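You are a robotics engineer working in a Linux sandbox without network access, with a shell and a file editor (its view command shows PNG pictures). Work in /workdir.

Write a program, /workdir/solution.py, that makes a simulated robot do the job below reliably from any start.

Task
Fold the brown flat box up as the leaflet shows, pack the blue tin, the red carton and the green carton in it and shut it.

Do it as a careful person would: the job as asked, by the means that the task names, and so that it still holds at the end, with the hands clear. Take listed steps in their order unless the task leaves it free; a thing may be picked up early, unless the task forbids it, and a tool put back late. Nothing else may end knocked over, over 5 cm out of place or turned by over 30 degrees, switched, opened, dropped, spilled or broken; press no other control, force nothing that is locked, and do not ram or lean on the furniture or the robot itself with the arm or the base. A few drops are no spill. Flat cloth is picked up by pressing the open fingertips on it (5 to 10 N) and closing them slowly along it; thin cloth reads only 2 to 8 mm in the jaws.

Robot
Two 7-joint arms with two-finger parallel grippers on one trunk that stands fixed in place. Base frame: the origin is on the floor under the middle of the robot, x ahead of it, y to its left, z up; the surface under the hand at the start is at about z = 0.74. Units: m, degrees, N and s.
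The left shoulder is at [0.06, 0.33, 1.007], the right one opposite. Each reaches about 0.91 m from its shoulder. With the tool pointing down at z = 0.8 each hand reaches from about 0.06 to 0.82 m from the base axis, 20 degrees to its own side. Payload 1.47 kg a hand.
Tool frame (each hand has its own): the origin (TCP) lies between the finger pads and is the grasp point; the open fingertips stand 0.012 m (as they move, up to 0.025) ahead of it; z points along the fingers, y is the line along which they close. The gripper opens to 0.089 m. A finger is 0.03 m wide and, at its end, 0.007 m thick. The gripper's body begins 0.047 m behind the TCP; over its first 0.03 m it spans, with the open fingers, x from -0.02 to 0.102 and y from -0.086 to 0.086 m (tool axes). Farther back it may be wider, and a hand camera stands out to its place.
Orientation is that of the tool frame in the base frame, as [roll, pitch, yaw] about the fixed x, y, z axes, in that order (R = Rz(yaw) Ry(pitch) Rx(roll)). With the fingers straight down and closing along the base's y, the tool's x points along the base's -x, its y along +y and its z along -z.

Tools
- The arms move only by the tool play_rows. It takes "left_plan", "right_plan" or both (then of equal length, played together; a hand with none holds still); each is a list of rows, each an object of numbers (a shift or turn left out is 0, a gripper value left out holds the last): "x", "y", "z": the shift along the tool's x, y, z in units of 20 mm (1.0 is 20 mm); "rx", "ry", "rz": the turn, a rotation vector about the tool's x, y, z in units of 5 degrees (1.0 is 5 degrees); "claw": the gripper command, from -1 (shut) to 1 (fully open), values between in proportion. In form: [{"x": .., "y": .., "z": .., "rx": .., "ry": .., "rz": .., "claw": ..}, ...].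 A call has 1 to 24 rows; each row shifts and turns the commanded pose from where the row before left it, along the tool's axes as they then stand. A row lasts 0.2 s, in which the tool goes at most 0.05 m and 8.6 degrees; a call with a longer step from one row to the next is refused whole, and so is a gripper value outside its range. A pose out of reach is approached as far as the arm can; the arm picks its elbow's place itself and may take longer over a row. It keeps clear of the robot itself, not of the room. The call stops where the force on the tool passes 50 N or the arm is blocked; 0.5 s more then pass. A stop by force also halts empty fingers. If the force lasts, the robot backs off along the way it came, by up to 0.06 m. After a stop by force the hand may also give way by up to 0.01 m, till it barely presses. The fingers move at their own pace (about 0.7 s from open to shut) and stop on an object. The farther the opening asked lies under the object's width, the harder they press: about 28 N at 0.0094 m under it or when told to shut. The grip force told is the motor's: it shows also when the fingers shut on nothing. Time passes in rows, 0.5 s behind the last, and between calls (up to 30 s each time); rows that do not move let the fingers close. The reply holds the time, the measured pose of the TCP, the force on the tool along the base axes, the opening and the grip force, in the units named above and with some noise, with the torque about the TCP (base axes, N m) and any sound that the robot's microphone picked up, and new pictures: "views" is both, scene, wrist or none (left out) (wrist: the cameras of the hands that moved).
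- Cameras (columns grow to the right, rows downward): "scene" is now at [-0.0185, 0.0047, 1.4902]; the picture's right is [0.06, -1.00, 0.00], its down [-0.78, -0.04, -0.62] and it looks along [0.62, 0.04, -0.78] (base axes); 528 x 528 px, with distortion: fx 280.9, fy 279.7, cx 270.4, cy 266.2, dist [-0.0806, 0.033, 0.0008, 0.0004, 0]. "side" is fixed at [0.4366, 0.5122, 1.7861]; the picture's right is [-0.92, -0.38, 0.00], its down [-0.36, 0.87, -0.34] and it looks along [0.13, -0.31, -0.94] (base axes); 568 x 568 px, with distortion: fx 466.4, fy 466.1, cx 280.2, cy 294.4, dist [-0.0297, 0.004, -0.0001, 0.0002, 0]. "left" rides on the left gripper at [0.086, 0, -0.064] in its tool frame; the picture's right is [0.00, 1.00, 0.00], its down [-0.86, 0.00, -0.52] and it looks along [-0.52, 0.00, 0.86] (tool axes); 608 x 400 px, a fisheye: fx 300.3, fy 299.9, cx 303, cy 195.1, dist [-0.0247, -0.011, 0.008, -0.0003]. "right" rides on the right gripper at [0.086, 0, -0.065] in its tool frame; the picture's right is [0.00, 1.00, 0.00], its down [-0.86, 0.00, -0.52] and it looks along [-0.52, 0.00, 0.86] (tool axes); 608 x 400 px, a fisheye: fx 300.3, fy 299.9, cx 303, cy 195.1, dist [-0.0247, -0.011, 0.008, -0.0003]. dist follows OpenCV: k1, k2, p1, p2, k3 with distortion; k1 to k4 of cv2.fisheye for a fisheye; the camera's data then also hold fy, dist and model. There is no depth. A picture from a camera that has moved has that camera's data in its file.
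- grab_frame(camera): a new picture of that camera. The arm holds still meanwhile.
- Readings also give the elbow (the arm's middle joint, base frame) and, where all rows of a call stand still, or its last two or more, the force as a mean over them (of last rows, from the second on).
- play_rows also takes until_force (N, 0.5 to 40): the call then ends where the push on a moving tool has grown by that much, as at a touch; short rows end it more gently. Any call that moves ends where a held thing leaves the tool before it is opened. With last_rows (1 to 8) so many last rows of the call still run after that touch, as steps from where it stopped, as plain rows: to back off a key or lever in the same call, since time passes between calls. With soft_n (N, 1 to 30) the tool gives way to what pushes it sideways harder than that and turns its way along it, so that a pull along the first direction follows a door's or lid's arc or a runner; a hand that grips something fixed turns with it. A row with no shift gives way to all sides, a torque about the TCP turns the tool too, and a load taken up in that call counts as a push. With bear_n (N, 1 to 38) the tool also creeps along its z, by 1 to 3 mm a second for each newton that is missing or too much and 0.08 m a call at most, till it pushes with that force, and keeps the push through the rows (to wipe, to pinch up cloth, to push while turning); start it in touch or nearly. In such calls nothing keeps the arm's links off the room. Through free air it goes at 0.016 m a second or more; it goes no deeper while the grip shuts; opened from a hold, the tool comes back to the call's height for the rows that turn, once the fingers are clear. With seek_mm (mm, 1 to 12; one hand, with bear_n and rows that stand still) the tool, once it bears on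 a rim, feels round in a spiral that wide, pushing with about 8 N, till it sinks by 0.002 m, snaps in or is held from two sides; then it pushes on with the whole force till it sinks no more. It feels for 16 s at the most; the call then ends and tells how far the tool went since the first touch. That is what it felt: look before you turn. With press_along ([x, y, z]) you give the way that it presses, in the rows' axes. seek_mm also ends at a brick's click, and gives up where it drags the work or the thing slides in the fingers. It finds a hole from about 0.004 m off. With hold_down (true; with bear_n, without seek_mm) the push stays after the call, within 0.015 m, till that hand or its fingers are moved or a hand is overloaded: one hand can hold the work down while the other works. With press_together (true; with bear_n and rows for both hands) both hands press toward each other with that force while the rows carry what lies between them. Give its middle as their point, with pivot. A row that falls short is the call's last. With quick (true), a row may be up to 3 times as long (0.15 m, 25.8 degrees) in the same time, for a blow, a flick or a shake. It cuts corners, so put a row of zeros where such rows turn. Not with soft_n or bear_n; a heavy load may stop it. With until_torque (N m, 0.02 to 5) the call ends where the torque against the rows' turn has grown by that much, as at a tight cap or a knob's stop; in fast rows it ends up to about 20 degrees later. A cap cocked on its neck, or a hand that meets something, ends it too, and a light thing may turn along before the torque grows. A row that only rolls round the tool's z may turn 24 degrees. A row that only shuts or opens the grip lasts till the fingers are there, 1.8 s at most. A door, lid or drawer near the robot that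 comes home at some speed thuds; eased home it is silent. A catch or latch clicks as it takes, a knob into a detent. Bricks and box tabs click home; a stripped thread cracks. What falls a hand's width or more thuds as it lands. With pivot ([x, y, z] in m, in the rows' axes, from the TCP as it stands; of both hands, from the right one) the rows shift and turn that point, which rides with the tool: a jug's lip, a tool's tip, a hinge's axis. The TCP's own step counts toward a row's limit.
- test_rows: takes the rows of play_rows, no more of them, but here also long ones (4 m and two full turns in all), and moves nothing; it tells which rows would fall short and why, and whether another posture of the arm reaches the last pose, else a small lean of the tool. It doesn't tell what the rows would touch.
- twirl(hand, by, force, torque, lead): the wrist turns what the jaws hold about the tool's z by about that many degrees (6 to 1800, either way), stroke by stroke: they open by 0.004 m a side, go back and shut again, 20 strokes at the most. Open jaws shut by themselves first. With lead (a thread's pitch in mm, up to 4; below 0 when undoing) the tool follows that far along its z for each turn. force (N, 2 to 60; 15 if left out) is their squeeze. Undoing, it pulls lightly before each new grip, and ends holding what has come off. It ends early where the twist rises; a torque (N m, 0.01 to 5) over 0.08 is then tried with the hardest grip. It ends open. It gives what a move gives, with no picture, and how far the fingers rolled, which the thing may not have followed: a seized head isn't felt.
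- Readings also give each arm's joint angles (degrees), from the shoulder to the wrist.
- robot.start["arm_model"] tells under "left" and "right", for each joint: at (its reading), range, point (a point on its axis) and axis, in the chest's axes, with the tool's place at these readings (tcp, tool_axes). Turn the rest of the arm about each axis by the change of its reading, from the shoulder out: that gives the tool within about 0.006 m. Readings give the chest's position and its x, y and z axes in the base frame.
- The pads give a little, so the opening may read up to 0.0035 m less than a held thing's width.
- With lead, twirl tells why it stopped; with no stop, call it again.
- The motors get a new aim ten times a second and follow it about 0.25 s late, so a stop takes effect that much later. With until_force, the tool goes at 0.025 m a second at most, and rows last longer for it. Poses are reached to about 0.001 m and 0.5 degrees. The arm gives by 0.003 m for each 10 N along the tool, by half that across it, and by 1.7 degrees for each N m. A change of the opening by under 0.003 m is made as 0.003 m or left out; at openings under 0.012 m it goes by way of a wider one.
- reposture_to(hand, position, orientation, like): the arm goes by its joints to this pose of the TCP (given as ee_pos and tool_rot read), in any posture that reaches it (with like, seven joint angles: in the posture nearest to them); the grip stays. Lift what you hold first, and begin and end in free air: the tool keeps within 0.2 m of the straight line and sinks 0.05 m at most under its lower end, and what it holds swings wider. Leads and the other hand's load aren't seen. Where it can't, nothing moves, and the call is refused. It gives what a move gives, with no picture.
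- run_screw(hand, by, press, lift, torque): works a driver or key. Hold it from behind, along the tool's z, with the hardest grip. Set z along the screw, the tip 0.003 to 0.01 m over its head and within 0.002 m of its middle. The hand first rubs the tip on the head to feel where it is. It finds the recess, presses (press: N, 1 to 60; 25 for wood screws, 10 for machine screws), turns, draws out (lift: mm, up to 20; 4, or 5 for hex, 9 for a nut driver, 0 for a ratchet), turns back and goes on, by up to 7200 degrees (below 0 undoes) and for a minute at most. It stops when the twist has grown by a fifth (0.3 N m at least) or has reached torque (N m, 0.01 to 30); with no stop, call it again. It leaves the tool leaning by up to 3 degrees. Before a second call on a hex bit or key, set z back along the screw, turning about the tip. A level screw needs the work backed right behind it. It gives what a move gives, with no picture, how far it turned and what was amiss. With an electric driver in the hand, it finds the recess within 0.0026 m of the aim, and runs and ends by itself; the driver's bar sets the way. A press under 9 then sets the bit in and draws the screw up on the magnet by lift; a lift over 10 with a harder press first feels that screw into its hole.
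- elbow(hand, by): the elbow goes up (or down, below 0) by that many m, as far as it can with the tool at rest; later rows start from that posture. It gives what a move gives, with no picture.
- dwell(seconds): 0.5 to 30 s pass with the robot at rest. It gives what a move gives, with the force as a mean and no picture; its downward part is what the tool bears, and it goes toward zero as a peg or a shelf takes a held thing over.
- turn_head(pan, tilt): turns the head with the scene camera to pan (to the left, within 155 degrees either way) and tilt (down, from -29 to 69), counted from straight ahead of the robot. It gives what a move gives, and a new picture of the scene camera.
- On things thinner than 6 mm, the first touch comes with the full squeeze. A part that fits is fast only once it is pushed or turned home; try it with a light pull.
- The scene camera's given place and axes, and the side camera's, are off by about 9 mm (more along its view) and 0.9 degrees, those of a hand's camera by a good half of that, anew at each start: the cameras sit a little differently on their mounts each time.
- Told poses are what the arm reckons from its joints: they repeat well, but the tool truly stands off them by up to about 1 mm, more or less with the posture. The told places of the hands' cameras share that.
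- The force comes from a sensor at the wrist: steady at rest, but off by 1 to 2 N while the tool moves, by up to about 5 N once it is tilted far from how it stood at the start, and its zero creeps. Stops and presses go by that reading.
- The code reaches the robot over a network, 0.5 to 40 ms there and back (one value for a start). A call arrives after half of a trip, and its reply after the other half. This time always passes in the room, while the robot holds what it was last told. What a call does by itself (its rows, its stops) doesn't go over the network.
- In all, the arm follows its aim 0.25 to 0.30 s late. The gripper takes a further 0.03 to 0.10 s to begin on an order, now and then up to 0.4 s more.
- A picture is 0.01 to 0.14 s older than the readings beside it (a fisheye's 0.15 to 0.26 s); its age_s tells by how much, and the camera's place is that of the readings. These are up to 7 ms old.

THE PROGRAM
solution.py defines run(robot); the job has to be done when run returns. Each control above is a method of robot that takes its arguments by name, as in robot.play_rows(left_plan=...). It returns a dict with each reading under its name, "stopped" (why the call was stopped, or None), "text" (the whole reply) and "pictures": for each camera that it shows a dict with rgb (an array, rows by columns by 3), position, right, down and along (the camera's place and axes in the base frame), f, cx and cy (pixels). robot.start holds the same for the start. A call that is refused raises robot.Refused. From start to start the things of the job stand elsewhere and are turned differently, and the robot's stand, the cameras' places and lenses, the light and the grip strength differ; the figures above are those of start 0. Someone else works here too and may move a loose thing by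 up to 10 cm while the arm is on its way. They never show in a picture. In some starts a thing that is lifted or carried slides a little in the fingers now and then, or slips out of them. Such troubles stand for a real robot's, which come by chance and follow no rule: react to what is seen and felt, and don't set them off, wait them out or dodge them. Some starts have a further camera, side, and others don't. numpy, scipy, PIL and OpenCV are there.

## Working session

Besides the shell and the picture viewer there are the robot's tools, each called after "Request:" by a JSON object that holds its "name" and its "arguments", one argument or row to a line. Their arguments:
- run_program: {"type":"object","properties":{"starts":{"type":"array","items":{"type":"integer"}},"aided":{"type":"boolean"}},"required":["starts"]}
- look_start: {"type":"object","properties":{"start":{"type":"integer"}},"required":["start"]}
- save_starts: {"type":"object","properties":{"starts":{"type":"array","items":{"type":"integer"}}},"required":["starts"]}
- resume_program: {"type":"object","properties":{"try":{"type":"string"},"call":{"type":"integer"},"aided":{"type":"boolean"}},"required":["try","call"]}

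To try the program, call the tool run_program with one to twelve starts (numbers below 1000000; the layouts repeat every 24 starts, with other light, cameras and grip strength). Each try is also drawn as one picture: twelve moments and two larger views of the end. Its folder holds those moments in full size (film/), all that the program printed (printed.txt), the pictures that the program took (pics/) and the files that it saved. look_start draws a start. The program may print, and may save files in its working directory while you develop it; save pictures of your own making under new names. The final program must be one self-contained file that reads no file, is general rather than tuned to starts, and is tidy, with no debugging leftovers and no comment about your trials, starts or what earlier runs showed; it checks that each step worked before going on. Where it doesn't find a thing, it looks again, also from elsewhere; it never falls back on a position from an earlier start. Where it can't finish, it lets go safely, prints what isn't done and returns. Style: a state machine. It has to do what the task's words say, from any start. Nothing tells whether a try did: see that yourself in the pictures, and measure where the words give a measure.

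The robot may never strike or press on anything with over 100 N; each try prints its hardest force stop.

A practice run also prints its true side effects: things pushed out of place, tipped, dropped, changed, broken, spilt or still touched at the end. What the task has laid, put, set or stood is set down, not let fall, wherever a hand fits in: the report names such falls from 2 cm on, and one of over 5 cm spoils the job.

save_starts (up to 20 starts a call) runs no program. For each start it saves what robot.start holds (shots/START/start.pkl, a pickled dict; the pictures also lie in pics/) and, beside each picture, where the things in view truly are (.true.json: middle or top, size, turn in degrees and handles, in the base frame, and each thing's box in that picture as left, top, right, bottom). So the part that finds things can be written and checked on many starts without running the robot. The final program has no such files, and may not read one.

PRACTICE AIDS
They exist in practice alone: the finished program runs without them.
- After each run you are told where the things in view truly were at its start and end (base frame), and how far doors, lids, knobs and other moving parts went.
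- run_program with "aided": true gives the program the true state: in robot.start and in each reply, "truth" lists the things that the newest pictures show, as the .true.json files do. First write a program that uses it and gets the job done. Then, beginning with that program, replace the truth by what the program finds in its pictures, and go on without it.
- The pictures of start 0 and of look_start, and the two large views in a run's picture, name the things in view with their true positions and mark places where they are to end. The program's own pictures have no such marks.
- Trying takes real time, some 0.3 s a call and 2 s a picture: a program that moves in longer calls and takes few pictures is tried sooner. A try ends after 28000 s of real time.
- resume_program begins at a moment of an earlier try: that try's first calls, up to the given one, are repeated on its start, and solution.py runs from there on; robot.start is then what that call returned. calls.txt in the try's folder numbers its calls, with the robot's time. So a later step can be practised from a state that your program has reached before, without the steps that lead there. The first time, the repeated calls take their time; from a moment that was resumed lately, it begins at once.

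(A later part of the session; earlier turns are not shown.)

```bash
cd /workdir; ./L -
```

```text
## /workdir/runs/037_start0
== 0 find the flat box call 0 try 0 real 0
1 togeth/stand_ba t6 L[356.2 334.7 343.5] F[0.1 0.1 0.3] w88.8 R[361.2 -303.2 338.7] F[0. 0.4 0. ] w88.8   |
2 togeth/stand_ba t7 L[330.2 345.6 366.4] F[0. 0.1 -0.4] w88.8 R[329.8 -345.2 368. ] F[0.1 0.3 -0.4] w88.8   |
3 stand_/find_bla t8   |
4 stand_/find_bla t9   |
5 find_b/<module> t10   |
6 wait/views t12   |
7 views/find_bla t12 pic scene   |
8 togeth/find_bla t15 L[1.3 124.7 212.3] F[-0.1 -0.2 0. ] w88.8 R[-154.6 -133.7 211.6] F[0. 0.3 -0.2] w88.8   | box[  6.  -15.   -1.4]
9 wait/views t16   |
10 views/find_bla t16 pic left   |
11 views/find_bla t16 pic right   |
12 togeth/find_bla t22 L[26.8 44. 191.2] F[-0. 0.1 -0.1] w88.8 R[-246.6 -77.7 195.5] F[-0.1 0.3 -0.1] w88.8   |
13 togeth/find_bla t23 L[26.7 44. 191.3] F[-0.3 0.1 -0.1] w88.8 R[-265.6 -66.1 192.1] F[0.4 0. 0. ] w88.8   |
14 wait/views t24   |
15 views/find_bla t24 pic left   |
16 views/find_bla t24 pic right   |
CAL x 606.8(-0.8) y 269.3(-0.1) yaw 25.7(-0.2) [np.float64(0.83), np.float64(0.64), np.float64(0.69), np.float64(0.56), np.float64(0.75)]
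GOODS blue tin (array([594.1, -64.6]), 0) (array([3.1, 2.4]), np.float64(1.0))
GOODS red carton (array([ 587.9, -150.1]), -6) (array([ 0.9, -0.1]), np.float64(-0.2))
GOODS green carton (array([ 585.2, -228.9]), -4) (array([ 2.2, -0.9]), np.float64(1.8))
== 1 fold the near side call 16 try 0 real 62
17 move/travel t27 L[25.5 -9. 14.2] F[-0.4 -0. 0.3]   | box[ 0.8 -0.2  0.2]
18 feel/hold t29 L[25. -8.6 5.2] F[-0.6 -0.1 0.9] TOUCH  |
19 press/hold t30 L[26.7 -9.4 3.4] F[-12.5 7.1 31.9]   |
20 move/travel t33 R[-159.3 -29.5 82.5] F[0.1 0.4 0.1] w88.8   | box[ 2.3 -1.2  0. ]
21 wait/views t34   |
22 views/look t34 pic right   |
LOOK 1 80/0.68 x 607>608.3(-1.1) y 269>269.4(+0.2) yaw 26>25.7(-0.0) NS 0>2.1(+2.1)
23 move/travel t36 R[-156.6 -9. 10.1] F[-0. 0.4 0. ]   |
24 move/pry t37 R[-155.4 -8.9 3. ] F[-1.2 -1.2 5.5]   |
25 move/pry t38 R[-169.2 -9.3 0.3] F[0.2 0.1 0. ]   | box[ 1.  -0.9  0.1]
26 move/pry t40 R[-159.8 -9.8 0.4] F[-0.3 -0.5 1.9] STOP stopped in row 5 (left hand): the force on the tool passed its limit at 50 N (the readings are from after the stop); the commanded pose is now the measured one ['stops so far: 1, the hardest at
!! Trouble in 'fold the near side': stopped in row 5 (left hand): the force on the tool passed its limit at 50 N (the readings are from after the stop); the commanded pose is now the measured one
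27 move/let_go t42 R[-159.6 -9.8 59.9] F[0.2 -0.1 0. ]  ['stops so far: 1, the hardest at 50 N'] |
28 move/let_go t43 R[-160.4 -8.9 170.6] F[0.1 0.3 0. ]  ['stops so far: 1, the hardest at 50 N'] |
29 move/let_go t44 L[46.5 12.3 56. ] F[-0.5 0. -0.4]  ['stops so far: 1, the hardest at 50 N'] |
30 move/let_go t46 L[46.5 11.6 170.2] F[-0.3 -0.2 -0.1]  ['stops so far: 1, the hardest at 50 N'] |
31 togeth/stand_ba t52 L[-218.4 187.8 366.2] F[-0.2 -0. -0.4] w88.8 R[-405.1 -299.4 309.6] F[0.1 0.3 -0.1] w88.8  ['stops so far: 1, the hardest at 50 N'] |
32 togeth/stand_ba t54 L[-218.5 187.7 366.2] F[-0.4 -0.1 0. ] w88.8 R[-517.8 -432.4 368.5] F[-0.2 0.4 -0.1] w88.8  ['stops so far: 1, the hardest at 50 N'] |
33 stand_/find_aga t55  ['stops so far: 1, the hardest at 50 N'] |
34 stand_/find_aga t58  ['stops so far: 1, the hardest at 50 N'] |
35 wait/views t59  ['stops so far: 1, the hardest at 50 N'] |
36 views/find_aga t59 pic scene   |
37 move/travel t63 R[-99.6 -121. 236.6] F[-0. 0.1 -0.2] w88.8 q[37 58 16 25 -14 97 58]  ['right hand out of reach, approached as far as the arm can: row 15 (row 15: the arm is stretched; short by 0.023 m and 2.0 degrees)', 'stops so far: 1, the harde
!! Trouble in 'fold the near side': the right hand fell short of a pose
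38 move/let_go t64 L[-222.9 189.3 367.8] F[-0.1 -0.2 -0.3] w88.8  ['stops so far: 1, the hardest at 50 N'] |
39 move/let_go t65 L[-222.9 189.3 367.8] F[0. -0.2 -0.3] w88.8  ['stops so far: 1, the hardest at 50 N'] |
40 move/let_go t66 R[-99.7 -121.3 237.1] F[0. 0.1 -0.1] w88.8 q[37 58 16 26 -14 97 58]  ['stops so far: 1, the hardest at 50 N'] |
41 move/let_go t66 R[-99.7 -121.3 237.1] F[-0. 0.2 -0.1] w88.8 q[37 58 16 26 -14 97 58]  ['stops so far: 1, the hardest at 50 N'] |
!! Not done: fold the near side
!! Not done: slide the blank into free room
!! Not done: fold the far side
!! Not done: fold the far back ear
!! Not done: fold the near back ear
!! Not done: fold the far front ear
!! Not done: fold the near front ear
!! Not done: raise the front wall
!! Not done: bend the inner wall
!! Not done: roll the front wall over
!! Not done: slide the tray
!! Not done: raise the back wall
!! Not done: bend the near wing
!! Not done: bend the far wing
!! Not done: fold the flap
!! Not done: fold the far wing
!! Not done: fold the near wing
!! Not done: pack the blue tin
!! Not done: pack the red carton
!! Not done: pack the green carton
!! Not done: shut the lid
END {'NS': 0, 'NFE': 0, 'NBE': 0, 'FBE': 0, 'FW': 0, 'WT': 0, 'BW': 0, 'LID': 0, 'NW': 0, 'FL': 0, 'IW': 0, 'FWG': 0, 'FS': 0, 'FFE': 0} real 169
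## /workdir/runs/037_start16
== 0 find the flat box call 0 try 0 real 0
1 togeth/stand_ba t6 L[349.4 313.4 347.5] F[0.1 -0.1 0. ] w88.9 R[355.8 -295.5 345. ] F[0.2 0.4 0.1] w88.9   |
2 togeth/stand_ba t7 L[329.9 345.1 367. ] F[-0.1 0.1 0. ] w88.9 R[329.6 -344.7 367.5] F[0.2 0.2 0. ] w88.9   |
3 stand_/find_bla t9   |
4 stand_/find_bla t10   |
5 find_b/<module> t11   |
6 wait/views t12   |
7 views/find_bla t12 pic scene   |
8 togeth/find_bla t16 L[-0.5 166.3 211.8] F[-0. -0.1 0.1] w88.9 R[-19.2 -134.6 211.3] F[0. 0. -0.1] w88.9   | box[-21.2 -12.5  -0.1]
9 wait/views t17   |
10 views/find_bla t17 pic left   |
11 views/find_bla t17 pic right   |
12 togeth/find_bla t23 L[60. 105.9 191.3] F[-0.2 0.1 0.2] w88.9 R[-127.7 -124.8 194.5] F[0.1 0.1 0. ] w88.9   |
13 togeth/find_bla t25 L[60. 105.9 191.2] F[-0.1 0.2 0.2] w88.9 R[-150.2 -123.6 191.2] F[0.3 -0. -0.5] w88.9   |
14 wait/views t26   |
15 views/find_bla t26 pic left   |
16 views/find_bla t26 pic right   |
CAL x 449.0(+0.2) y 211.3(+0.3) yaw 0.1(+0.1) [np.float64(0.88), np.float64(0.8), np.float64(0.81), np.float64(0.78), np.float64(0.77)]
GOODS blue tin (array([ 434.7, -232.2]), -10) (array([ 4.7, -4.2]), np.float64(0.7))
GOODS red carton (array([ 451.5, -147.4]), -15) (array([ 2.5, -1.4]), np.float64(0.9))
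GOODS green carton (array([471.4, -69.9]), -16) (array([4.4, 0.1]), np.float64(0.3))
== 1 fold the near side call 16 try 0 real 70
17 move/travel t29 L[24.2 -10.4 13.8] F[-0.1 -0.1 0.1]   | box[-0.2 -0.3 -0.1]
18 feel/hold t30 L[24.4 -10. 5.2] F[0. 0.1 0.8] TOUCH  |
19 press/hold t32 L[24.5 -10. 3.2] F[-12.8 3.2 34.1]   |
20 move/travel t33 R[-160.8 -30.3 82.2] F[0.1 -0.1 0. ] w88.9   |
21 wait/views t34   |
22 views/look t34 pic right   |
LOOK 1 91/0.82 x 449>449.4(+0.2) y 211>211.8(+0.8) yaw 0>-0.1(-0.1) NS 0>4.1(+4.1)
23 move/travel t36 R[-156.5 -10. 10.5] F[0. -0.1 0. ]   |
24 move/pry t38 R[-156.4 -9.4 3.6] F[-1.1 -3.4 7.2]   |
25 move/pry t39 R[-169.5 -9.6 1. ] F[-0.1 -0.2 0. ]   |
26 move/pry t41 R[-163.3 -9.6 1.1] F[0.1 -0.1 -0.2] STOP stopped in row 4 (left hand): the force on the tool passed its limit at 50 N (the readings are from after the stop); the commanded pose is now the measured one ['stops so far: 1, the hardest at
!! Trouble in 'fold the near side': stopped in row 4 (left hand): the force on the tool passed its limit at 50 N (the readings are from after the stop); the commanded pose is now the measured one
27 move/let_go t43 R[-164.2 -8.7 60.3] F[-0.1 -0.2 -0.1]  ['stops so far: 1, the hardest at 50 N'] |
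28 move/let_go t44 R[-164.1 -9.1 170.7] F[0.2 -0.1 0.3]  ['stops so far: 1, the hardest at 50 N'] |
29 move/let_go t46 L[43.8 11. 57.1] F[-0.2 -0. 0.1]  ['stops so far: 1, the hardest at 50 N'] |
30 move/let_go t47 L[43.5 10.3 169.9] F[-0.4 -0.1 0.2]  ['stops so far: 1, the hardest at 50 N'] |
31 togeth/stand_ba t53 L[-121. 131.9 366.7] F[0. -0.1 0. ] w88.9 R[-129.6 -433. 325.5] F[-0. 0.1 -0.1] w88.9  ['stops so far: 1, the hardest at 50 N'] |
32 togeth/stand_ba t54 L[-121.2 131.8 366.8] F[0.1 0.2 0.2] w88.9 R[-119.8 -556.7 367.1] F[0.1 0.1 -0.1] w88.9  ['stops so far: 1, the hardest at 50 N'] |
33 stand_/find_aga t56  ['stops so far: 1, the hardest at 50 N'] |
34 stand_/find_aga t57  ['stops so far: 1, the hardest at 50 N'] |
35 wait/views t58  ['stops so far: 1, the hardest at 50 N'] |
36 views/find_aga t58 pic scene   |
37 move/travel t62 R[-18.8 -61.2 210.7] F[-0. -0.1 -0.1] w88.9  ['stops so far: 1, the hardest at 50 N'] | box[ 0.3  0.  -0.1]
38 wait/views t64  ['stops so far: 1, the hardest at 50 N'] |
39 views/look t64 pic right   |
LOOK 2 113/0.72 x 451>454.0(+2.2) y 211>212.0(+0.8) yaw 0>0.6(+0.6)
== 1 fold the near side call 39 try 1 real 165
40 move/travel t68 L[24.4 -12.2 15.5] F[-0. -0.1 0.3]  ['stops so far: 1, the hardest at 50 N'] | box[-2.2 -0.8 -0.6]
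41 feel/hold t70 L[24.8 -12. 5.3] F[0. 0. 0.8] TOUCH ['stops so far: 1, the hardest at 50 N'] |
42 press/hold t71 L[24.8 -12.1 3.4] F[-13.2 3.3 34. ]  ['stops so far: 1, the hardest at 50 N'] |
43 move/travel t73 R[-62.7 -52.5 173.9] F[0.2 0.1 0. ] w88.9  ['right hand out of reach, approached as far as the arm can: row 10 (row 10: the arm would meet the other arm; short by 0.006 m and 7.0 degrees)', 'stops so far: 1, the hardest at 50 N'] |
44 move/travel t74 R[-62.6 -52.4 173.9] F[0.2 0.1 0. ] w88.9  ['right hand out of reach, approached as far as the arm can: row 1 (row 1: the arm would meet the other arm; short by 0.007 m and 8.0 degrees)', 'stops so far: 1, the hardest at 50 N'] |
!! Trouble in 'fold the near side': the right hand fell short of a pose
45 move/let_go t75 R[-62.6 -52.5 173.9] F[0.1 0.1 0.1] w88.9  ['stops so far: 1, the hardest at 50 N'] |
46 move/let_go t76 R[-62.6 -52.5 173.9] F[0.1 0.1 -0.1] w88.9  ['stops so far: 1, the hardest at 50 N'] |
47 move/let_go t77 L[41.6 9.4 43.8] F[-0.2 0. -0.1]  ['stops so far: 1, the hardest at 50 N'] | box[-0.2  0.2 -0.6]
!! Not done: fold the near side
!! Not done: slide the blank into free room
!! Not done: fold the far side
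!! Not done: fold the far back ear
!! Not done: fold the near back ear
!! Not done: fold the far front ear
!! Not done: fold the near front ear
!! Not done: raise the front wall
!! Not done: bend the inner wall
!! Not done: roll the front wall over
!! Not done: slide the tray
!! Not done: raise the back wall
!! Not done: bend the near wing
!! Not done: bend the far wing
!! Not done: fold the flap
!! Not done: fold the far wing
!! Not done: fold the near wing
!! Not done: pack the blue tin
!! Not done: pack the red carton
!! Not done: pack the green carton
!! Not done: shut the lid
END {'NS': 0, 'FS': 0, 'NFE': 0, 'FFE': 0, 'NBE': 0, 'FBE': 0, 'FW': 0, 'WT': 0, 'IW': 0, 'BW': 0, 'LID': 0, 'NW': 0, 'FWG': 0, 'FL': 0} real 205
## /workdir/runs/037_start17
== 0 find the flat box call 0 try 0 real 0
1 togeth/stand_ba t5 L[348. 314.3 355.3] F[0.1 0. -0.2] w88.8 R[351.5 -306.5 357.4] F[-0.3 0.5 0.1] w88.8   |
2 togeth/stand_ba t8 L[330. 344.8 368. ] F[-0.3 -0.1 -0.1] w88.8 R[329.9 -344.9 367.5] F[0.1 0.2 0.1] w88.8   |
3 stand_/find_bla t9   |
4 stand_/find_bla t10   |
5 find_b/<module> t11   |
6 wait/views t12   |
7 views/find_bla t12 pic scene   |
8 togeth/find_bla t16 L[-0.3 170.9 211.5] F[0.2 -0.1 0.1] w88.8 R[-22. -131.3 213.3] F[0.1 0.2 0.1] w88.8   | box[-6.   1.2 -0.3]
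9 wait/views t17   |
10 views/find_bla t17 pic left   |
11 views/find_bla t17 pic right   |
12 togeth/find_bla t23 L[59.6 111.2 190.9] F[-0. -0.1 -0.2] w88.8 R[-129.8 -120.9 197. ] F[0. 0.2 0.1] w88.8   |
13 togeth/find_bla t25 L[59.5 111.1 190.9] F[-0.2 0.1 0. ] w88.8 R[-152. -119.4 193.6] F[-0.1 0.3 0.2] w88.8   |
14 wait/views t26   |
15 views/find_bla t26 pic left   |
16 views/find_bla t26 pic right   |
CAL x 425.7(+0.9) y 198.3(+0.9) yaw -0.0(-0.2) [np.float64(0.84), np.float64(0.76), np.float64(0.71), np.float64(0.83), np.float64(0.81)]
GOODS blue tin (array([ 258.4, -136.7]), -77) (array([1.4, 4.3]), np.float64(1.9))
GOODS red carton (array([ 342.1, -124. ]), -85) (array([2.1, 4. ]), np.float64(-1.2))
GOODS green carton (array([ 419.5, -111.4]), -84) (array([2.5, 3.6]), np.float64(0.0))
== 1 fold the near side call 16 try 0 real 69
17 move/travel t29 L[23.4 -8. 13.8] F[0.2 0.3 0.1]   | box[-0.9 -0.9  0.2]
18 feel/hold t30 L[23.2 -7.9 5.4] F[0.1 0.4 1.1] TOUCH  |
19 press/hold t31 L[23.4 -7.9 3.6] F[-11.4 3.1 32.6]   |
20 move/travel t33 R[-160.9 -30.8 81.4] F[0.1 -0.1 -0.2] w88.8   |
21 wait/views t34   |
22 views/look t34 pic right   |
LOOK 1 95/0.65 x 426>425.4(+0.0) y 198>197.7(+0.3) yaw -0>-0.0(-0.3) NS 0>-0.3(-0.3)
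23 move/travel t36 R[-157.4 -10. 9.8] F[-0. 0.3 0. ]   |
24 move/pry t37 R[-157.1 -9.7 3. ] F[-0.3 -3.2 7.1]   |
25 move/pry t38 R[-169.9 -9.8 0.5] F[-0. 0.4 0.1]   |
26 move/pry t40 R[-160.9 -10. 0.4] F[-7.7 -1.1 2.2]   | box[ 3.2 -0.3  0.3]
27 move/pry t43 R[-138.3 -10. 35.2] F[-0.2 0.2 0. ]   |
28 move/pry t44 R[-170.4 -9.6 34.7] F[-0. 0.3 0.1]   |
29 move/travel t45 R[-170.4 -9.8 2.6] F[0.1 0.1 0.1]   |
30 move/push_up t49 R[-118.3 -10.3 35.3] F[-0.1 0.2 -0.1]   |
31 move/fold_sid t51 R[-88.9 -35.4 26.9] F[-0. 0.3 0. ]   |
32 wait/fold_sid t58 l[28. -7.3 3.7] F[-4.9 2.6 31.4] r[-89.1 -35.5 27.1] F[-0.1 0.3 -0.1]   |
33 move/fold_sid t59 R[-140.2 -35.8 37.8] F[-0. 0.2 -0.3]   |
34 move/travel t61 R[-135.5 -60.6 79.4] F[-0.1 0.2 -0.1]   |
35 wait/views t62   |
36 views/look t62 pic right   |
LOOK 2 41/0.38 x 425>429.1(-0.3) y 198>199.0(+2.0) yaw -0>-0.3(-0.8) NS 78>74.9(+74.9)
!! Trouble in 'fold the near side': the box is not seen where it was
37 move/let_go t64 R[-135.5 -60.4 139.6] F[-0.1 0.2 -0.3]   |
38 move/let_go t65 R[-135.3 -60.3 170.4] F[0.1 -0.1 -0.3]   |
39 move/let_go t66 L[41.4 14.1 42.8] F[0.1 0.3 -0.1]   | box[4.  0.9 0.3]
40 togeth/stand_ba t72 L[-95.1 147.3 367.3] F[-0.3 -0.2 0. ] w88.8 R[-97.8 -505.2 355.9] F[-0.2 0.2 -0.1] w88.8   |
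41 togeth/stand_ba t73 L[-95. 147.3 367.3] F[-0.3 -0.3 0. ] w88.8 R[-95. -541.7 370.1] F[-0.1 -0. 0.1] w88.8   |
42 stand_/find_aga t74   |
43 stand_/find_aga t75   |
44 wait/views t76   |
45 views/find_aga t76 pic scene   |
46 move/travel t80 R[-20. -59. 214.1] F[-0.1 0.2 0. ] w88.8   | box[-0.3 -1.7  0.3]
47 wait/views t81   |
48 views/look t81 pic right   |
LOOK 3 80/0.52 x 430>427.7(-1.7) y 200>200.1(+1.5) yaw 0>-0.3(-0.7)
== 1 fold the near side call 48 try 1 real 229
49 move/travel t86 L[25.2 -10.3 15.3] F[-0. 0.5 -0.2]   | box[ 1.7 -1.5  0.7]
50 feel/hold t87 L[25.5 -9.6 5.2] F[0.2 0.5 1.1] TOUCH  |
51 press/hold t88 L[25.7 -9.5 3.6] F[-11.5 3.5 32.6]   |
52 move/travel t91 R[-59.9 -50.7 179.1] F[-0. 0.3 -0.1] w88.8  ['right hand out of reach, approached as far as the arm can: row 10 (row 10: the arm would meet the other arm; short by 0.007 m and 8.0 degrees)'] |
53 move/travel t92 R[-59.8 -50.9 179. ] F[0.1 0.3 -0.1] w88.8  ['right hand out of reach, approached as far as the arm can: row 1 (row 1: the arm would meet the other arm; short by 0.007 m and 8.0 degrees)'] |
!! Trouble in 'fold the near side': the right hand fell short of a pose
54 move/let_go t93 R[-59.8 -50.8 179. ] F[0.1 0.3 0.1] w88.8   |
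55 move/let_go t93 R[-59.8 -50.9 179. ] F[0.1 0.3 -0.1] w88.8   |
56 move/let_go t95 L[43.5 11.6 44.4] F[-0.1 0.2 0.4]   |
!! Not done: fold the near side
!! Not done: slide the blank into free room
!! Not done: fold the far side
!! Not done: fold the far back ear
!! Not done: fold the near back ear
!! Not done: fold the far front ear
!! Not done: fold the near front ear
!! Not done: raise the front wall
!! Not done: bend the inner wall
!! Not done: roll the front wall over
!! Not done: slide the tray
!! Not done: raise the back wall
!! Not done: bend the near wing
!! Not done: bend the far wing
!! Not done: fold the flap
!! Not done: fold the far wing
!! Not done: fold the near wing
!! Not done: pack the blue tin
!! Not done: pack the red carton
!! Not done: pack the green carton
!! Not done: shut the lid
END {'NS': 0, 'FS': 0, 'NFE': 0, 'NBE': 0, 'FBE': 0, 'FW': 0, 'WT': 0, 'IW': 0, 'BW': 0, 'LID': 0, 'NW': 0, 'FL': 0, 'FWG': 0, 'FFE': 0} real 268
## /workdir/runs/037_start18
== 0 find the flat box call 0 try 0 real 0
1 togeth/stand_ba t5 L[351.5 308.5 353.9] F[0.2 0.3 -0.2] w88.8 R[350.2 -310.5 347.4] F[-0.4 -0.3 -0.1] w88.8   |
2 togeth/stand_ba t7 L[329.4 344.9 369.6] F[0.7 0.3 0. ] w88.8 R[330.1 -344.7 369. ] F[-0.1 -0.1 -0.1] w88.8   |
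3 stand_/find_bla t8   |
4 stand_/find_bla t9   |
5 find_b/<module> t11   |
6 wait/views t12   |
7 views/find_bla t12 pic scene   |
8 togeth/find_bla t16 L[-103.5 134.9 212.1] F[0.4 -0.1 -0.1] w88.8 R[63.7 -116.6 211.9] F[0.1 -0.6 -0.1] w88.8   | box[-15.3 -16.7   0.2]
9 wait/views t17   |
10 views/find_bla t17 pic left   |
11 views/find_bla t17 pic right   |
12 togeth/find_bla t23 L[-19.8 123.3 191.6] F[0.2 0.4 -0.4] w88.8 R[-27.7 -175.5 195. ] F[0.2 -0.2 -0.1] w88.8   |
13 togeth/find_bla t24 L[-19.7 123.4 191.6] F[0. 0.1 0. ] w88.8 R[-46.6 -187.6 190.8] F[0.1 -0.1 0.4] w88.8   |
14 wait/views t26   |
15 views/find_bla t26 pic left   |
16 views/find_bla t26 pic right   |
CAL x 456.8(+0.1) y 168.0(-1.0) yaw -37.1(+0.2) [np.float64(0.87), np.float64(0.82), np.float64(0.74), np.float64(0.76), np.float64(0.78)]
GOODS blue tin (array([ 373.1, -127.9]), 90) (array([ 1.1, -1.9]), np.float64(0.8))
GOODS red carton (array([ 457. , -133.3]), 86) (array([ 1. , -2.3]), np.float64(1.7))
GOODS green carton (array([ 535.5, -138. ]), 87) (array([ 1.5, -2. ]), np.float64(2.5))
== 1 fold the near side call 16 try 0 real 68
17 move/travel t29 L[24.1 -10.7 14.7] F[0. 0.1 -0.4]   | box[-0.6  0.5 -0.2]
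18 feel/hold t30 L[23.9 -9.5 4.9] F[-0.3 0.1 1.4] TOUCH  |
19 press/hold t32 L[24.1 -9.5 3.2] F[-12.8 -2.4 33.5]   |
20 move/travel t34 R[-160.3 -30. 82.5] F[-0.3 -0.1 0.3] w88.8   |
21 wait/views t35   |
22 views/look t35 pic right   |
LOOK 1 89/0.71 x 457>460.4(+3.6) y 168>168.5(-0.3) yaw -37>-36.7(+0.5) NS 0>-2.3(-2.3)
23 move/travel t37 R[-155.3 -9.3 10.7] F[-0.1 -0.1 0.1]   | box[-2.9 -1.8 -0.4]
24 move/pry t38 R[-155.9 -8.9 2.8] F[0.3 -2.5 5.1]   |
25 move/pry t40 R[-168.5 -9.6 0.5] F[-0.1 -0.4 0.1]   |
26 move/pry t41 R[-162.7 -10.3 2.3] F[-8.9 -0.3 0.1]   | box[ 1.2 -1.  -0.4]
27 move/pry t44 R[-136.8 -9.4 36. ] F[-0.1 -0.4 -0.1]   |
28 move/pry t45 R[-168.8 -9.5 35. ] F[-0. -0.3 -0.1]   |
29 move/travel t46 R[-169. -9.3 2.9] F[-0.2 -0.5 0.1]   |
30 move/push_up t51 R[-117.5 -9.5 36.2] F[-0.1 -0.3 0. ]   |
31 move/fold_sid t52 R[-88. -34. 27.3] F[-0.1 -0.4 0. ]   |
32 wait/fold_sid t59 l[26.9 -11.3 3.4] F[-3.6 -0.9 30.4] r[-88.3 -34.3 27.5] F[-0. -0.5 0.2]   |
33 move/fold_sid t60 R[-140.5 -35. 37.6] F[-0.1 -0.2 -0.2]   |
34 move/travel t63 R[-134.6 -60.2 79.1] F[0.1 -0.2 0. ]   |
35 wait/views t64   |
36 views/look t64 pic right   |
LOOK 2 47/0.43 x 460>464.0(+3.0) y 169>165.9(-0.1) yaw -37>-36.5(+0.5) NS 78>68.9(+68.2)
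== 2 slide the blank into free room call 36 try 0 real 187
SITE {'x': 444.0, 'y': 220.0, 'yaw': -3.0} brink 288.0
37 releas/travel t66 L[16.4 -12.9 22.8] F[0.1 -0. 0.1]   | box[-3.9 -1.5 -0.5]
38 move/travel t70 L[-120.2 248.6 128.7] F[-0.2 0.2 0.2]   |
39 move/travel t73 R[-104.5 -24.7 20. ] F[-0.1 -0.4 -0.2] w44.9   |
40 move/grip t74 R[-105.8 -24.7 18.7] F[0.1 -0.3 -0.4]   |
!! Trouble in 'slide the blank into free room': the near side is not between the fingers
41 move/let_go t76 L[-119.3 248.8 170.1] F[-0.2 0.4 0. ]   |
42 move/let_go t76 L[-119.3 248.9 170. ] F[-0.3 0.3 -0.1]   |
43 move/let_go t78 R[-105.6 -25.1 79.5] F[0.1 -0.2 0.1]   |
44 move/let_go t79 R[-105.5 -25.2 169.1] F[-0. -0.3 -0.4]   |
45 togeth/stand_ba t83 L[-213.9 64.8 368. ] F[-0.1 -0.3 0.1] w88.8 R[193.6 -493.1 367.2] F[-0. -0.3 0.1] w88.3   |
46 stand_/find_aga t84   |
47 stand_/find_aga t84   |
48 wait/views t85   |
49 views/find_aga t85 pic scene   |
50 move/travel t90 R[-19.3 -60.3 211.4] F[0. -0.4 0.1] w88.3   | box[0.2 1.1 0.3]
51 wait/views t90   |
52 views/look t90 pic right   |
LOOK 3 101/0.70 x 459>460.8(+0.8) y 166>166.1(-0.9) yaw -37>-36.7(+0.3)
== 2 slide the blank into free room call 52 try 1 real 248
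SITE {'x': 444.0, 'y': 220.0, 'yaw': -3.0} brink 288.0
53 move/travel t94 L[-119.2 249.7 140.8] F[0.1 -0.2 0.1] w88.8   | box[-1.1  0.3 -0.3]
54 move/travel t99 R[-102.7 -24.5 20.1] F[0.1 -0.3 -0.3] w44.9   |
55 move/grip t101 R[-103.4 -25.3 18.8] F[0.2 -0.4 0. ]   |
!! Trouble in 'slide the blank into free room': the near side is not between the fingers
56 move/let_go t102 L[-118.9 250.1 170.6] F[-0.1 0.1 -0.1] w88.8   |
57 move/let_go t103 L[-118.9 250.2 170.4] F[-0.1 -0.1 -0.3] w88.8   |
58 move/let_go t104 R[-104.2 -25.3 79.3] F[0. -0.4 -0.5]   |
59 move/let_go t106 R[-104.2 -25.6 169.6] F[0.2 -0.6 -0.6]   |
!! Not done: slide the blank into free room
!! Not done: fold the far side
!! Not done: fold the far back ear
!! Not done: fold the near back ear
!! Not done: fold the far front ear
!! Not done: fold the near front ear
!! Not done: raise the front wall
!! Not done: bend the inner wall
!! Not done: roll the front wall over
!! Not done: slide the tray
!! Not done: raise the back wall
!! Not done: bend the near wing
!! Not done: bend the far wing
!! Not done: fold the flap
!! Not done: fold the far wing
!! Not done: fold the near wing
!! Not done: pack the blue tin
!! Not done: pack the red carton
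!! Not done: pack the green carton
!! Not done: shut the lid
END {'NS': 1, 'FS': 0, 'NFE': 0, 'FFE': 0, 'NBE': 0, 'FBE': 0, 'FW': 0, 'WT': 0, 'IW': 0, 'BW': 0, 'LID': 0, 'NW': 0, 'FWG': 0, 'FL': 0} real 278
```

```bash
cd /workdir; ls dev; grep -n "def hold" -A22 dev/e2.py dev/e3.py | head -120; ./L 012 | head -40; ./L 013 | head -30; ./L 019 | head -20
```

```text
data.py
debug.py
dry.py
e1.py
e2.py
e3.py
g1.py
geo.py
kin.py
layouts.py
lib0.py
o1.py
o2.py
o3.py
o4.py
p1.py
p2.py
p3.py
p4.py
p5.py
p6.py
p7.py
p8.py
pairs.py
pairs10.py
pairs11.py
pairs2.py
pairs3.py
pairs4.py
pairs5.py
pairs6.py
pairs7.py
pairs8.py
pairs9.py
scan.py
sweep.py
t1.py
t2.py
t3.py
t4.py
t5.py
t6.py
t7.py
t8.py
tab.py
tab2.py
vlib.py
dev/e2.py:23:    def hold(self, hand, spot, attitude, force, brace=(0, 0), z=3):
dev/e2.py-24-        hand.travel(self.at((*spot, z + 12), attitude), self.table + 120, opening=0)
dev/e2.py-25-        if not hand.move([self.at((*spot, z - 7), attitude)], step=3, until_force=3):
dev/e2.py-26-            raise Trouble('no floor')
dev/e2.py-27-        self.body.call('play_rows', **{hand.side + '_plan': [{}] * 4}, bear_n=force, hold_down=True, press_along=(-hand.pose[2, :3]).tolist())
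dev/e2.py-28-    def let_go(self, hand):
dev/e2.py-29-        hand.aim = hand.pose
dev/e2.py-30-        hand.move([shift(0, 0, 25) @ hand.pose], step=8)
dev/e2.py-31-    def raise_panel(self, hand, out, hinge, length, along, camera, squeeze, first, top):
dev/e2.py-32-        att = pointing(camera); out = level(out)
dev/e2.py-33-        spot = (-FINGER * np.sign(level(camera) @ out), 0, TIP)
dev/e2.py-34-        def at(d, z): return self.at(out * (hinge + d) + along + z * Z, att, spot)
dev/e2.py-35-        hand.travel(at(length + 5, 6), self.table + 110, opening=0)
dev/e2.py-36-        zero = hand.force[2]
dev/e2.py-37-        for z in (-2, -4, -6):
dev/e2.py-38-            hand.move([at(length + 5, z)], step=4)
dev/e2.py-39-            if hand.force[2] - zero > 1: break
dev/e2.py-40-        z0 = hand.pose[2, 3] - TIP - self.table + 0.3
dev/e2.py-41-        def arc(a): return at((length - squeeze) * cos(a), z0 + (length - squeeze / 2) * sin(a))
dev/e2.py-42-        hand.move([arc(0)], step=4)
dev/e2.py-43-        hand.move([arc(a) for a in np.linspace(0, first, 12)[1:]])
dev/e2.py-44-        z = 0.8 + (length - squeeze / 2) * sin(first)
dev/e2.py-45-        hand.move([at(length * cos(first) + 8, z), at(length + 5, z), at(length + 5, 3)], step=max(8, length / 8))
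--
dev/e3.py:23:    def hold(self, hand, spot, attitude, force, brace=(0, 0), z=3):
dev/e3.py-24-        hand.travel(self.at((*spot, z + 12), attitude), self.table + 120, opening=0)
dev/e3.py-25-        if not hand.move([self.at((*spot, z - 7), attitude)], step=3, until_force=3):
dev/e3.py-26-            raise Trouble('no floor')
dev/e3.py-27-        self.body.call('play_rows', **{hand.side + '_plan': [{}] * 4}, bear_n=force, hold_down=True, press_along=(-hand.pose[2, :3]).tolist())
dev/e3.py-28-    def let_go(self, hand):
dev/e3.py-29-        hand.aim = hand.pose
dev/e3.py-30-        hand.move([shift(0, 0, 25) @ hand.pose], step=8)
dev/e3.py-31-    def raise_panel(self, hand, out, hinge, length, along, camera, squeeze, first, top):
dev/e3.py-32-        att = pointing(camera); out = level(out)
dev/e3.py-33-        spot = (-FINGER * np.sign(level(camera) @ out), 0, TIP)
dev/e3.py-34-        def at(d, z): return self.at(out * (hinge + d) + along + z * Z, att, spot)
dev/e3.py-35-        hand.travel(at(length + 5, 6), self.table + 110, opening=0)
dev/e3.py-36-        zero = hand.force[2]
dev/e3.py-37-        for z in (-2, -4, -6):
dev/e3.py-38-            hand.move([at(length + 5, z)], step=4)
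dev/e3.py-39-            if hand.force[2] - zero > 1: break
dev/e3.py-40-        z0 = hand.pose[2, 3] - TIP - self.table + 0.3
dev/e3.py-41-        def arc(a): return at((length - squeeze) * cos(a), z0 + (length - squeeze / 2) * sin(a))
dev/e3.py-42-        hand.move([arc(0)], step=4)
dev/e3.py-43-        hand.move([arc(a) for a in np.linspace(0, first, 12)[1:]])
dev/e3.py-44-        z = 0.8 + (length - squeeze / 2) * sin(first)
dev/e3.py-45-        hand.move([at(length * cos(first) + 8, z), at(length + 5, z), at(length + 5, 3)], step=max(8, length / 8))
## /workdir/runs/012_start16
box [448.8 211.  740. ] 0.0
1 travel/hold t6 L[29.4 15. 15.1] F[-0.2 -0.1 -0.1]  ["left joints allow a turn about the tool's z of: [120.0, -260.0]"] | box[0. 0.] 0.0
2 hold/run t7 L[29.4 14.7 4.9] F[-0.1 0.1 1.1] es on the row's line, as far along as the tool got ["left joints allow a turn about the tool's z of: [120.0, -260.0]"] | box[0. 0.] 0.0
3 hold/run t8 L[29.7 14.4 3.5] F[-9.3 1.5 24.2]  ["left joints allow a turn about the tool's z of: [120.0, -260.0]"] | box[0. 0.] 0.0
4 hold/run t10 L[29.6 14.4 3.4] F[-5.1 -0.4 32. ]  ["left joints allow a turn about the tool's z of: [120.0, -260.0]"] | box[0. 0.] 0.0
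5 hold/run t10 L[29.6 14.4 3.5] F[2.5 -1.1 28.8]  ["left joints allow a turn about the tool's z of: [120.0, -260.0]"] | box[0. 0.] 0.0
6 hold/run t11 L[29.6 14.4 3.4] F[0.  0.6 35.2]  ["left joints allow a turn about the tool's z of: [120.0, -260.0]"] | box[0. 0.] 0.0
7 travel/fold_sid t15 l[29.6 14.4 3.4] F[-0.1 0.7 35.5] R[-168.7  10.6  7.4] F[0.  0. -0.2]  ["right joints allow a turn about the tool's z of: [320.0, -90.0]"] | box[0. 0.] 0.0
8 settle/fold_sid t16 l[29.6 14.4 3.4] F[-0.3 0.6 35.9] R[-169.2  9.6  4.7] F[0.1 0. -0.1]  ["right joints allow a turn about the tool's z of: [320.0, -90.0]"] | box[0. 0.] 0.0
9 settle/fold_sid t16 l[29.6 14.4 3.4] F[-0.1 0.6 35.5] R[-168.  10.2  0.9] F[-0.3 -0.1 0.6]  ["right joints allow a turn about the tool's z of: [320.0, -90.0]"] | box[0. 0.] 0.0
10 fold_s/run t18 l[29.8 14.4 3.3] F[0.5 0.8 34.7] R[-163.9  10.4  1. ] F[-15.1 -5.6  5.3]  ["right joints allow a turn about the tool's z of: [320.0, -90.0]"] | box[0. 0.] 0.0
11 fold_s/run t20 l[30. 14.5 3.3] F[0.8 0.7 34.8] R[-162.5  10.4  11.2] F[-14.4 -2.3 -1.5]  ["right joints allow a turn about the tool's z of: [320.0, -90.0]"] | LS=12 box[0.4 0.2] 0.0
12 fold_s/run t21 l[30.2 14.5 3.4] F[2.6 0.6 33.7] R[-154.8  10.6  29.3] F[-15.8 -5.9  5.2]  ["right joints allow a turn about the tool's z of: [320.0, -90.0]"] | LS=36 box[0.6 0.4] -0.3
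13 fold_s/run t22 l[31. 15.1 3.4] F[3.8 1.3 32.9] R[-117.1  12.4  49.3] F[-4.9 -8.2 20.1]  ["right joints allow a turn about the tool's z of: [320.0, -80.0]"] | LS=88 box[1.6 0.6] -0.3
14 fold_s/run t24 l[31. 15.1 3.4] F[3.1 1. 34. ] R[-117.3 -34.6  36. ] F[-0.1 0.  0. ]  ["right joints allow a turn about the tool's z of: [330.0, -90.0]"] | LS=40 box[1.6 0.6] -0.3
15 fold_s/run t25 l[31. 15.1 3.4] F[2.9 0.9 34.2] R[-89.2 -34.8 28.8] F[-0.1 0.3 0. ]  ["right joints allow a turn about the tool's z of: [330.0, -80.0]"] | box[1.6 0.6] -0.3
16 fold_s/run t32 l[31. 15.1 3.4] F[3.  0.8 33.8] r[-89.5 -34.6 28.7] F[-0.1 0.1 0. ]   | box[1.4 0.6] -0.4
17 fold_s/run t33 l[31. 15.1 3.4] F[3.1 0.9 33.8] R[-139.6 -34.8  38.4] F[0.  0. -0.1]  ["right joints allow a turn about the tool's z of: [320.0, -90.0]"] | box[1.4 0.6] -0.4
18 let_go/run t35 L[31.2 15.4 23.3] F[-0.1 -0.1 0. ]  ["left joints allow a turn about the tool's z of: [120.0, -250.0]"] | box[1.4 0.6] -0.4
19 travel/park t38 L[59.4 220.1 129.7] F[-0.4 -0.1 0. ]  ["left joints allow a turn about the tool's z of: [160.0, -190.0]"] | box[1.3 0.5] -0.5
20 travel/drag t42 R[-105.2  0.4  21. ] F[0.3 -0.1 0.9] w45.1  ["right joints allow a turn about the tool's z of: [230.0, -170.0]"] | LS=27 box[1.3 0.5] -0.5
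21 grip/drag t43 R[-105.5  0.2  19.8] F[-0.2 -0.1 -0.1]  ["right joints allow a turn about the tool's z of: [230.0, -170.0]"] | LS=31 box[1.3 0.5] -0.5
box [450.1 211.5 740. ] -0.5147478280449415
22 drag/run t44 R[-116.6 -11.4  19.6] F[-0.1 0.1 -0.1]  ["right joints allow a turn about the tool's z of: [240.0, -170.0]"] | box[-0. -0.] 0.0
23 grip/drag t45 R[-116.4 -11.6  20.3] F[0.6 0. 0.7] w39.9  ["right joints allow a turn about the tool's z of: [240.0, -170.0]"] | LS=28 box[-10.5  -1.6] -0.6
box [439.6 210.  740. ] -1.076927018941455
24 travel/hold t47 R[-30.8 -14.8 15.5] F[-0.2 -0. -0.4]  ["right joints allow a turn about the tool's z of: [250.0, -180.0]"] | LS=31 box[-0.2 -0. ] -0.0
25 hold/run t49 R[-30.7 -14.4  7. ] F[0. -0.1 0.5] es on the row's line, as far along as the tool got ["right joints allow a turn about the tool's z of: [250.0, -180.0]"] | box[-0.2 -0. ] -0.0
26 hold/run t50 R[-29. -12.2  5.5] F[-3. -3.9 14.3]  ["right joints allow a turn about the tool's z of: [250.0, -180.0]"] | box[0.9 2. ] -0.0
27 hold/run t51 R[-28.9 -12.2  5.3] F[-7.2 -7.9 29.2]  ["right joints allow a turn about the tool's z of: [250.0, -190.0]"] | box[0.9 2.2] -0.0
28 hold/run t52 R[-28.9 -12.2  5.4] F[-5.3 -4.6 30.1]  ["right joints allow a turn about the tool's z of: [250.0, -190.0]"] | box[0.9 2.2] -0.0
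29 hold/run t53 R[-29. -12.2  5.4] F[-3.4 -2.2 31.2]  ["right joints allow a turn about the tool's z of: [250.0, -190.0]"] | box[0.9 2.2] -0.0
30 travel/fold_sid t58 L[164.9  4.6 85.9] F[-0.1 -0.1 0.3] r[-29. -12.1  5.4] F[-3.4 -2. 31.2]  ["left joints allow a turn about the tool's z of: [20.0, -360.0]"] | box[0.9 2.2] -0.0
31 travel/fold_sid t59 L[168.8 -4.9  6.3] F[-0.  0.1 0.1] r[-29. -12.1  5.4] F[-3.1 -1.7 30.8]  ["left joints allow a turn about the tool's z of: [40.0, -320.0]"] | box[1.3 2.2] 0.1
32 settle/fold_sid t60 L[169.9 -5.2  5.2] F[0. 0. 0.3] r[-29. -12.1  5.4] F[-3. -1.6 30.8]  ["left joints allow a turn about the tool's z of: [40.0, -320.0]"] | box[1.3 2.2] 0.1
33 settle/fold_sid t62 L[167.3 -4.8  0.3] F[0.2 -0.6 1.6] r[-29. -12.1  5.4] F[-3.1 -1.8 31. ]  ["left joints allow a turn about the tool's z of: [40.0, -310.0]"] | box[1.3 2.2] 0.1
34 fold_s/run t63 L[163.4 -1.9  5.4] F[19.8 0.7 -0.2] r[-31.2 -11.6  5.3] F[-6.2 -3.2 32.5]  ["left joints allow a turn about the tool's z of: [40.0, -310.0]"] | RS=6 box[-0.9  3. ] 0.5
35 fold_s/run t65 L[159.7 -2.  19.6] F[17.1 1.1 1.7] r[-31.3 -11.6  5.3] F[-6.4 -3.2 32.7]  ["left joints allow a turn about the tool's z of: [40.0, -330.0]"] | RS=23 box[-1.1  3. ] 0.6
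36 fold_s/run t66 L[149.1 -2.1 35.4] F[11.7 1.6 5.5] r[-31.4 -11.5  5.3] F[-6.1 -2.8 32. ]  ["left joints allow a turn about the tool's z of: [40.0, -360.0]"] | RS=46 box[-1.1  3. ] 0.6
## /workdir/runs/013_start16
box [448.8 211.  740. ] 0.0
1 travel/hold t6 L[29.8 15.6 14.7] F[-0.3 0. -0.1]   | box[0. 0.] 0.0
2 hold/tray t7 L[29.7 15.4 4.9] F[-0.2 0.3 1. ] TOUCH  | box[0. 0.] 0.0
3 hold/tray t8 L[29.9 15.1 3.5] F[-9.2 1.6 24.2]   | box[0. 0.] 0.0
4 hold/tray t9 L[29.9 15.  3.4] F[-3.7 1.2 27.6]   | box[0. 0.] 0.0
5 hold/tray t10 L[29.9 15.  3.4] F[-1. -0.5 31.8]   | box[0. 0.] 0.0
6 travel/raise_pa t14 l[29.9 15.1 3.4] F[-0.8 -0.3 31.9] R[-170.1  10.4  7.8] F[0.  0. -0.2]   | box[0. 0.] 0.0
7 settle/raise_pa t15 l[29.9 15.1 3.4] F[-0.8 -0.4 31.6] R[-169.3  9.3  3.8] F[0. 0.1 0.2]   | box[0. 0.] 0.0
8 settle/raise_pa t16 l[29.9 15.1 3.4] F[-1. -0.5 31.7] R[-168.5  9.8  0.8] F[0.2 0. -0.1]   | box[0. 0.] 0.0
9 raise_/fold_sid t17 l[30. 15.1 3.4] F[0. -0.3 30.5] R[-164.  10.3  0.9] F[-12.9 -4.9  4.5]   | box[0.  0.2] 0.0
10 raise_/fold_sid t20 l[30.6 15.2 3.4] F[0.9 -0.2 30.3] R[-146.8  11.5  37.8] F[-12.4 -5.8  7.5]   | LS=50 box[0.8 0.4] -0.3
11 raise_/fold_sid t22 l[30.6 15.3 3.4] F[0.2 -0.4 31.3] R[-169.4  11.   3.4] F[-0.1 0.1 0.1]   | LS=20 box[0.8 0.4] -0.3
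12 raise_/fold_sid t26 l[30.7 15.3 3.4] F[0.4 -0.3 31. ] R[-119.3  11.8  37.6] F[-3.6 0.1 1.4]   | LS=87 box[0.8 0.4] -0.3
13 fold_s/tray t29 l[30.7 15.3 3.4] F[0.4 -0.3 31.1] R[-91.1 -34.3 28.4] F[-5.3 -0.8 2.3]   | LS=135 box[0.8 0.4] -0.3
14 fold_s/tray t35 l[30.7 15.3 3.4] F[0.5 -0.3 30.9] r[-90.8 -34.3 28.2] F[-4.8 -0.5 2. ]   | LFE=-2 LBE=-2 box[0.8 0.4] -0.3
15 fold_s/tray t37 l[30.7 15.3 3.4] F[0.1 -0.3 31.3] R[-139.9 -34.2  38.4] F[0. -0.1 -0.2]   | LS=79 box[0.8 0.4] -0.3
16 let_go/tray t38 L[30.4 14.3 23. ] F[-0.3 -0.1 -0.2]   | box[0.8 0.4] -0.3
17 travel/park t41 L[59.3 220.7 130.2] F[-0.1 -0.1 0.1]   | box[0.8 0.3] -0.4
18 travel/drag t45 R[-104.9  0.2  20.7] F[0.1 0. -0.1] w45.1   | box[0.8 0.3] -0.4
19 grip/drag t46 R[-105.1  -0.2  19. ] F[0.3 -0.1 -0.1] w2.8   | LS=90 box[-3.9  0.7] -0.1
box [444.9 211.7 740. ] -0.1
20 drag/tray t47 R[-106.  -9.9  19.1] F[0.1 0.1 0.1] w2.8   | box[-4.8 -1.6] 4.2
21 grip/drag t48 R[-106.  -10.  19.7] F[0.1 0. -0.1] w39.9   | LS=79 box[-4.8 -1.6] 4.2
box [440.1 210.1 740. ] 4.1
22 travel/hold t51 R[-19.1 -35.1 18.1] F[-0.8 -1.9 4.2] w3.8   | LS=24 FW=1 box[66.3 80.3] 53.4 tilt3 z0.746
23 hold/tray t52 R[-19.8 -35.6  4.7] F[-0.5 -0.6 1.5] TOUCH  | LS=2 LFE=-0 LBE=-0 LW=1 box[68.2 84. ] 53.7 tilt2 z0.745
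24 hold/tray t53 R[-18.6 -34.  3.8] F[-5. -5.4 16.6]   | LS=1 box[68.1 85.8] 54.4 tilt1 z0.743
25 hold/tray t54 R[-18.4 -34.  3.4] F[-6.4 -5.3 25.2]   | box[68.1 85.8] 54.4 tilt1 z0.743
26 hold/tray t55 R[-18.3 -34.  3.1] F[-4.4 -3. 27.2]   | box[68.1 85.8] 54.4 tilt1 z0.743
## /workdir/runs/019_start16
box [440.4 210.6 740. ] 4.1
== step 11 j.roll_front(R)
1 <modul/run t199 L[-1.1 45.5 6.3] F[-0.6 0.2 23.9]   | box[-0.  0.] 0.0
2 travel/roll_fro t202 l[-1.2 45.4 6.3] F[-0.7 0.4 23.8] R[-0.1 -147.6  63.1] F[0.3 0.1 -0.2] w87.5   | box[-0.  0.] 0.0
3 roll_f/<module> t204 l[-1.2 45.4 6.3] F[-0.4 0. 23.8] R[ 0.2 -103.1  58.2] F[0.3 -0.4 -0.6] w87.5   | box[-0.  0.] 0.0
4 roll_f/<module> t206 l[-1.1 45.5 6.3] F[-0.6 0.3 23.9] R[1.2 -64.1 65.8] F[-1.2 -6.3 1.2] w88.9   | LFE=86 RFE=86 FW=79 box[-0.  0.] 0.0
5 roll_f/<module> t209 l[-1.1 45.6 6.3] F[-0.6 0.4 24.1] R[1.1 -67.2 52.8] F[0.8 -4.9 0.2] w58.8   | LFE=88 RFE=88 FW=86 box[-0.  0.] 0.0
6 grip/roll_fro t209 l[-1.1 45.6 6.3] F[-0.5 0.3 24. ] R[1.1 -67.8 50.5] F[1.2 -4.8 -2.3] w52.8   | LFE=90 RFE=90 FW=89 IW=63 box[-0.  0.] 0.0
7 roll_f/<module> t210 l[-1.1 45.6 6.3] F[-0.5 0.6 23.7] R[0.7 -65.3 48. ] F[1.6 -3.  2.5] w52.5   | LFE=94 RFE=94 FW=91 IW=68 box[-0.  0.] 0.0
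   goal [ -0.  -66.5  45.5] 53
8 grip/roll_fro t211 l[-1.1 45.6 6.3] F[-0.6 0.6 23.9] R[0.9 -66.8 46.2] F[0.9 -5.1 2.1] w47.9   | IW=73 box[-0.  0.] 0.0
9 roll_f/<module> t213 l[-1.1 45.6 6.3] F[-0.7 0.6 24.1] R[0.8 -66.1 44.8] F[0.6 -1.2 1.2] w46.5 stopped in row 2 (right hand): the held thing left the tool; the commanded pose is now the measured one  | LS=77 RS=77 WT=4 IW=77 box[-0.  0.] 0.0
the right hand was stopped: stopped in row 2 (right hand): the held thing left the tool; the commanded pose is now the measured one
10 roll_f/<module> t214 l[-1.1 45.6 6.3] F[-0.6 0.6 24. ] R[0.8 -65.7 41.7] F[2. -0.8 6.2] w47.3   | LFE=95 RFE=94 IW=82 box[-0.  0.] 0.0
   goal [ -0.  -66.5  40.5] 47
11 grip/roll_fro t215 l[-1.1 45.6 6.3] F[-0.4 0.8 23.7] R[0.9 -67.  40.4] F[0.6 -3.6 6.5] w43.7   | LS=78 RS=78 LFE=91 RFE=91 FW=89 IW=90 box[-0.  0.] 0.0
12 roll_f/<module> t216 l[-1.1 45.7 6.3] F[-0.7 1. 24. ] R[0.9 -66.4 40.4] F[0.7 -0.6 1.7] w41.3 stopped in row 2 (right hand): the held thing left the tool; the commanded pose is now the measured one  | LS=80 RS=80 FW=90 WT=6 IW=91 box[-0.  0.] 0.0
the right hand was stopped: stopped in row 2 (right hand): the held thing left the tool; the commanded pose is now the measured one
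13 roll_f/<module> t217 l[-1.1 45.6 6.3] F[-0.4 0.6 23.6] R[0.7 -66.5 36.5] F[0.7 -3.3 9.6] w42.0   | WT=8 IW=96 box[-0.  0.] 0.0
```

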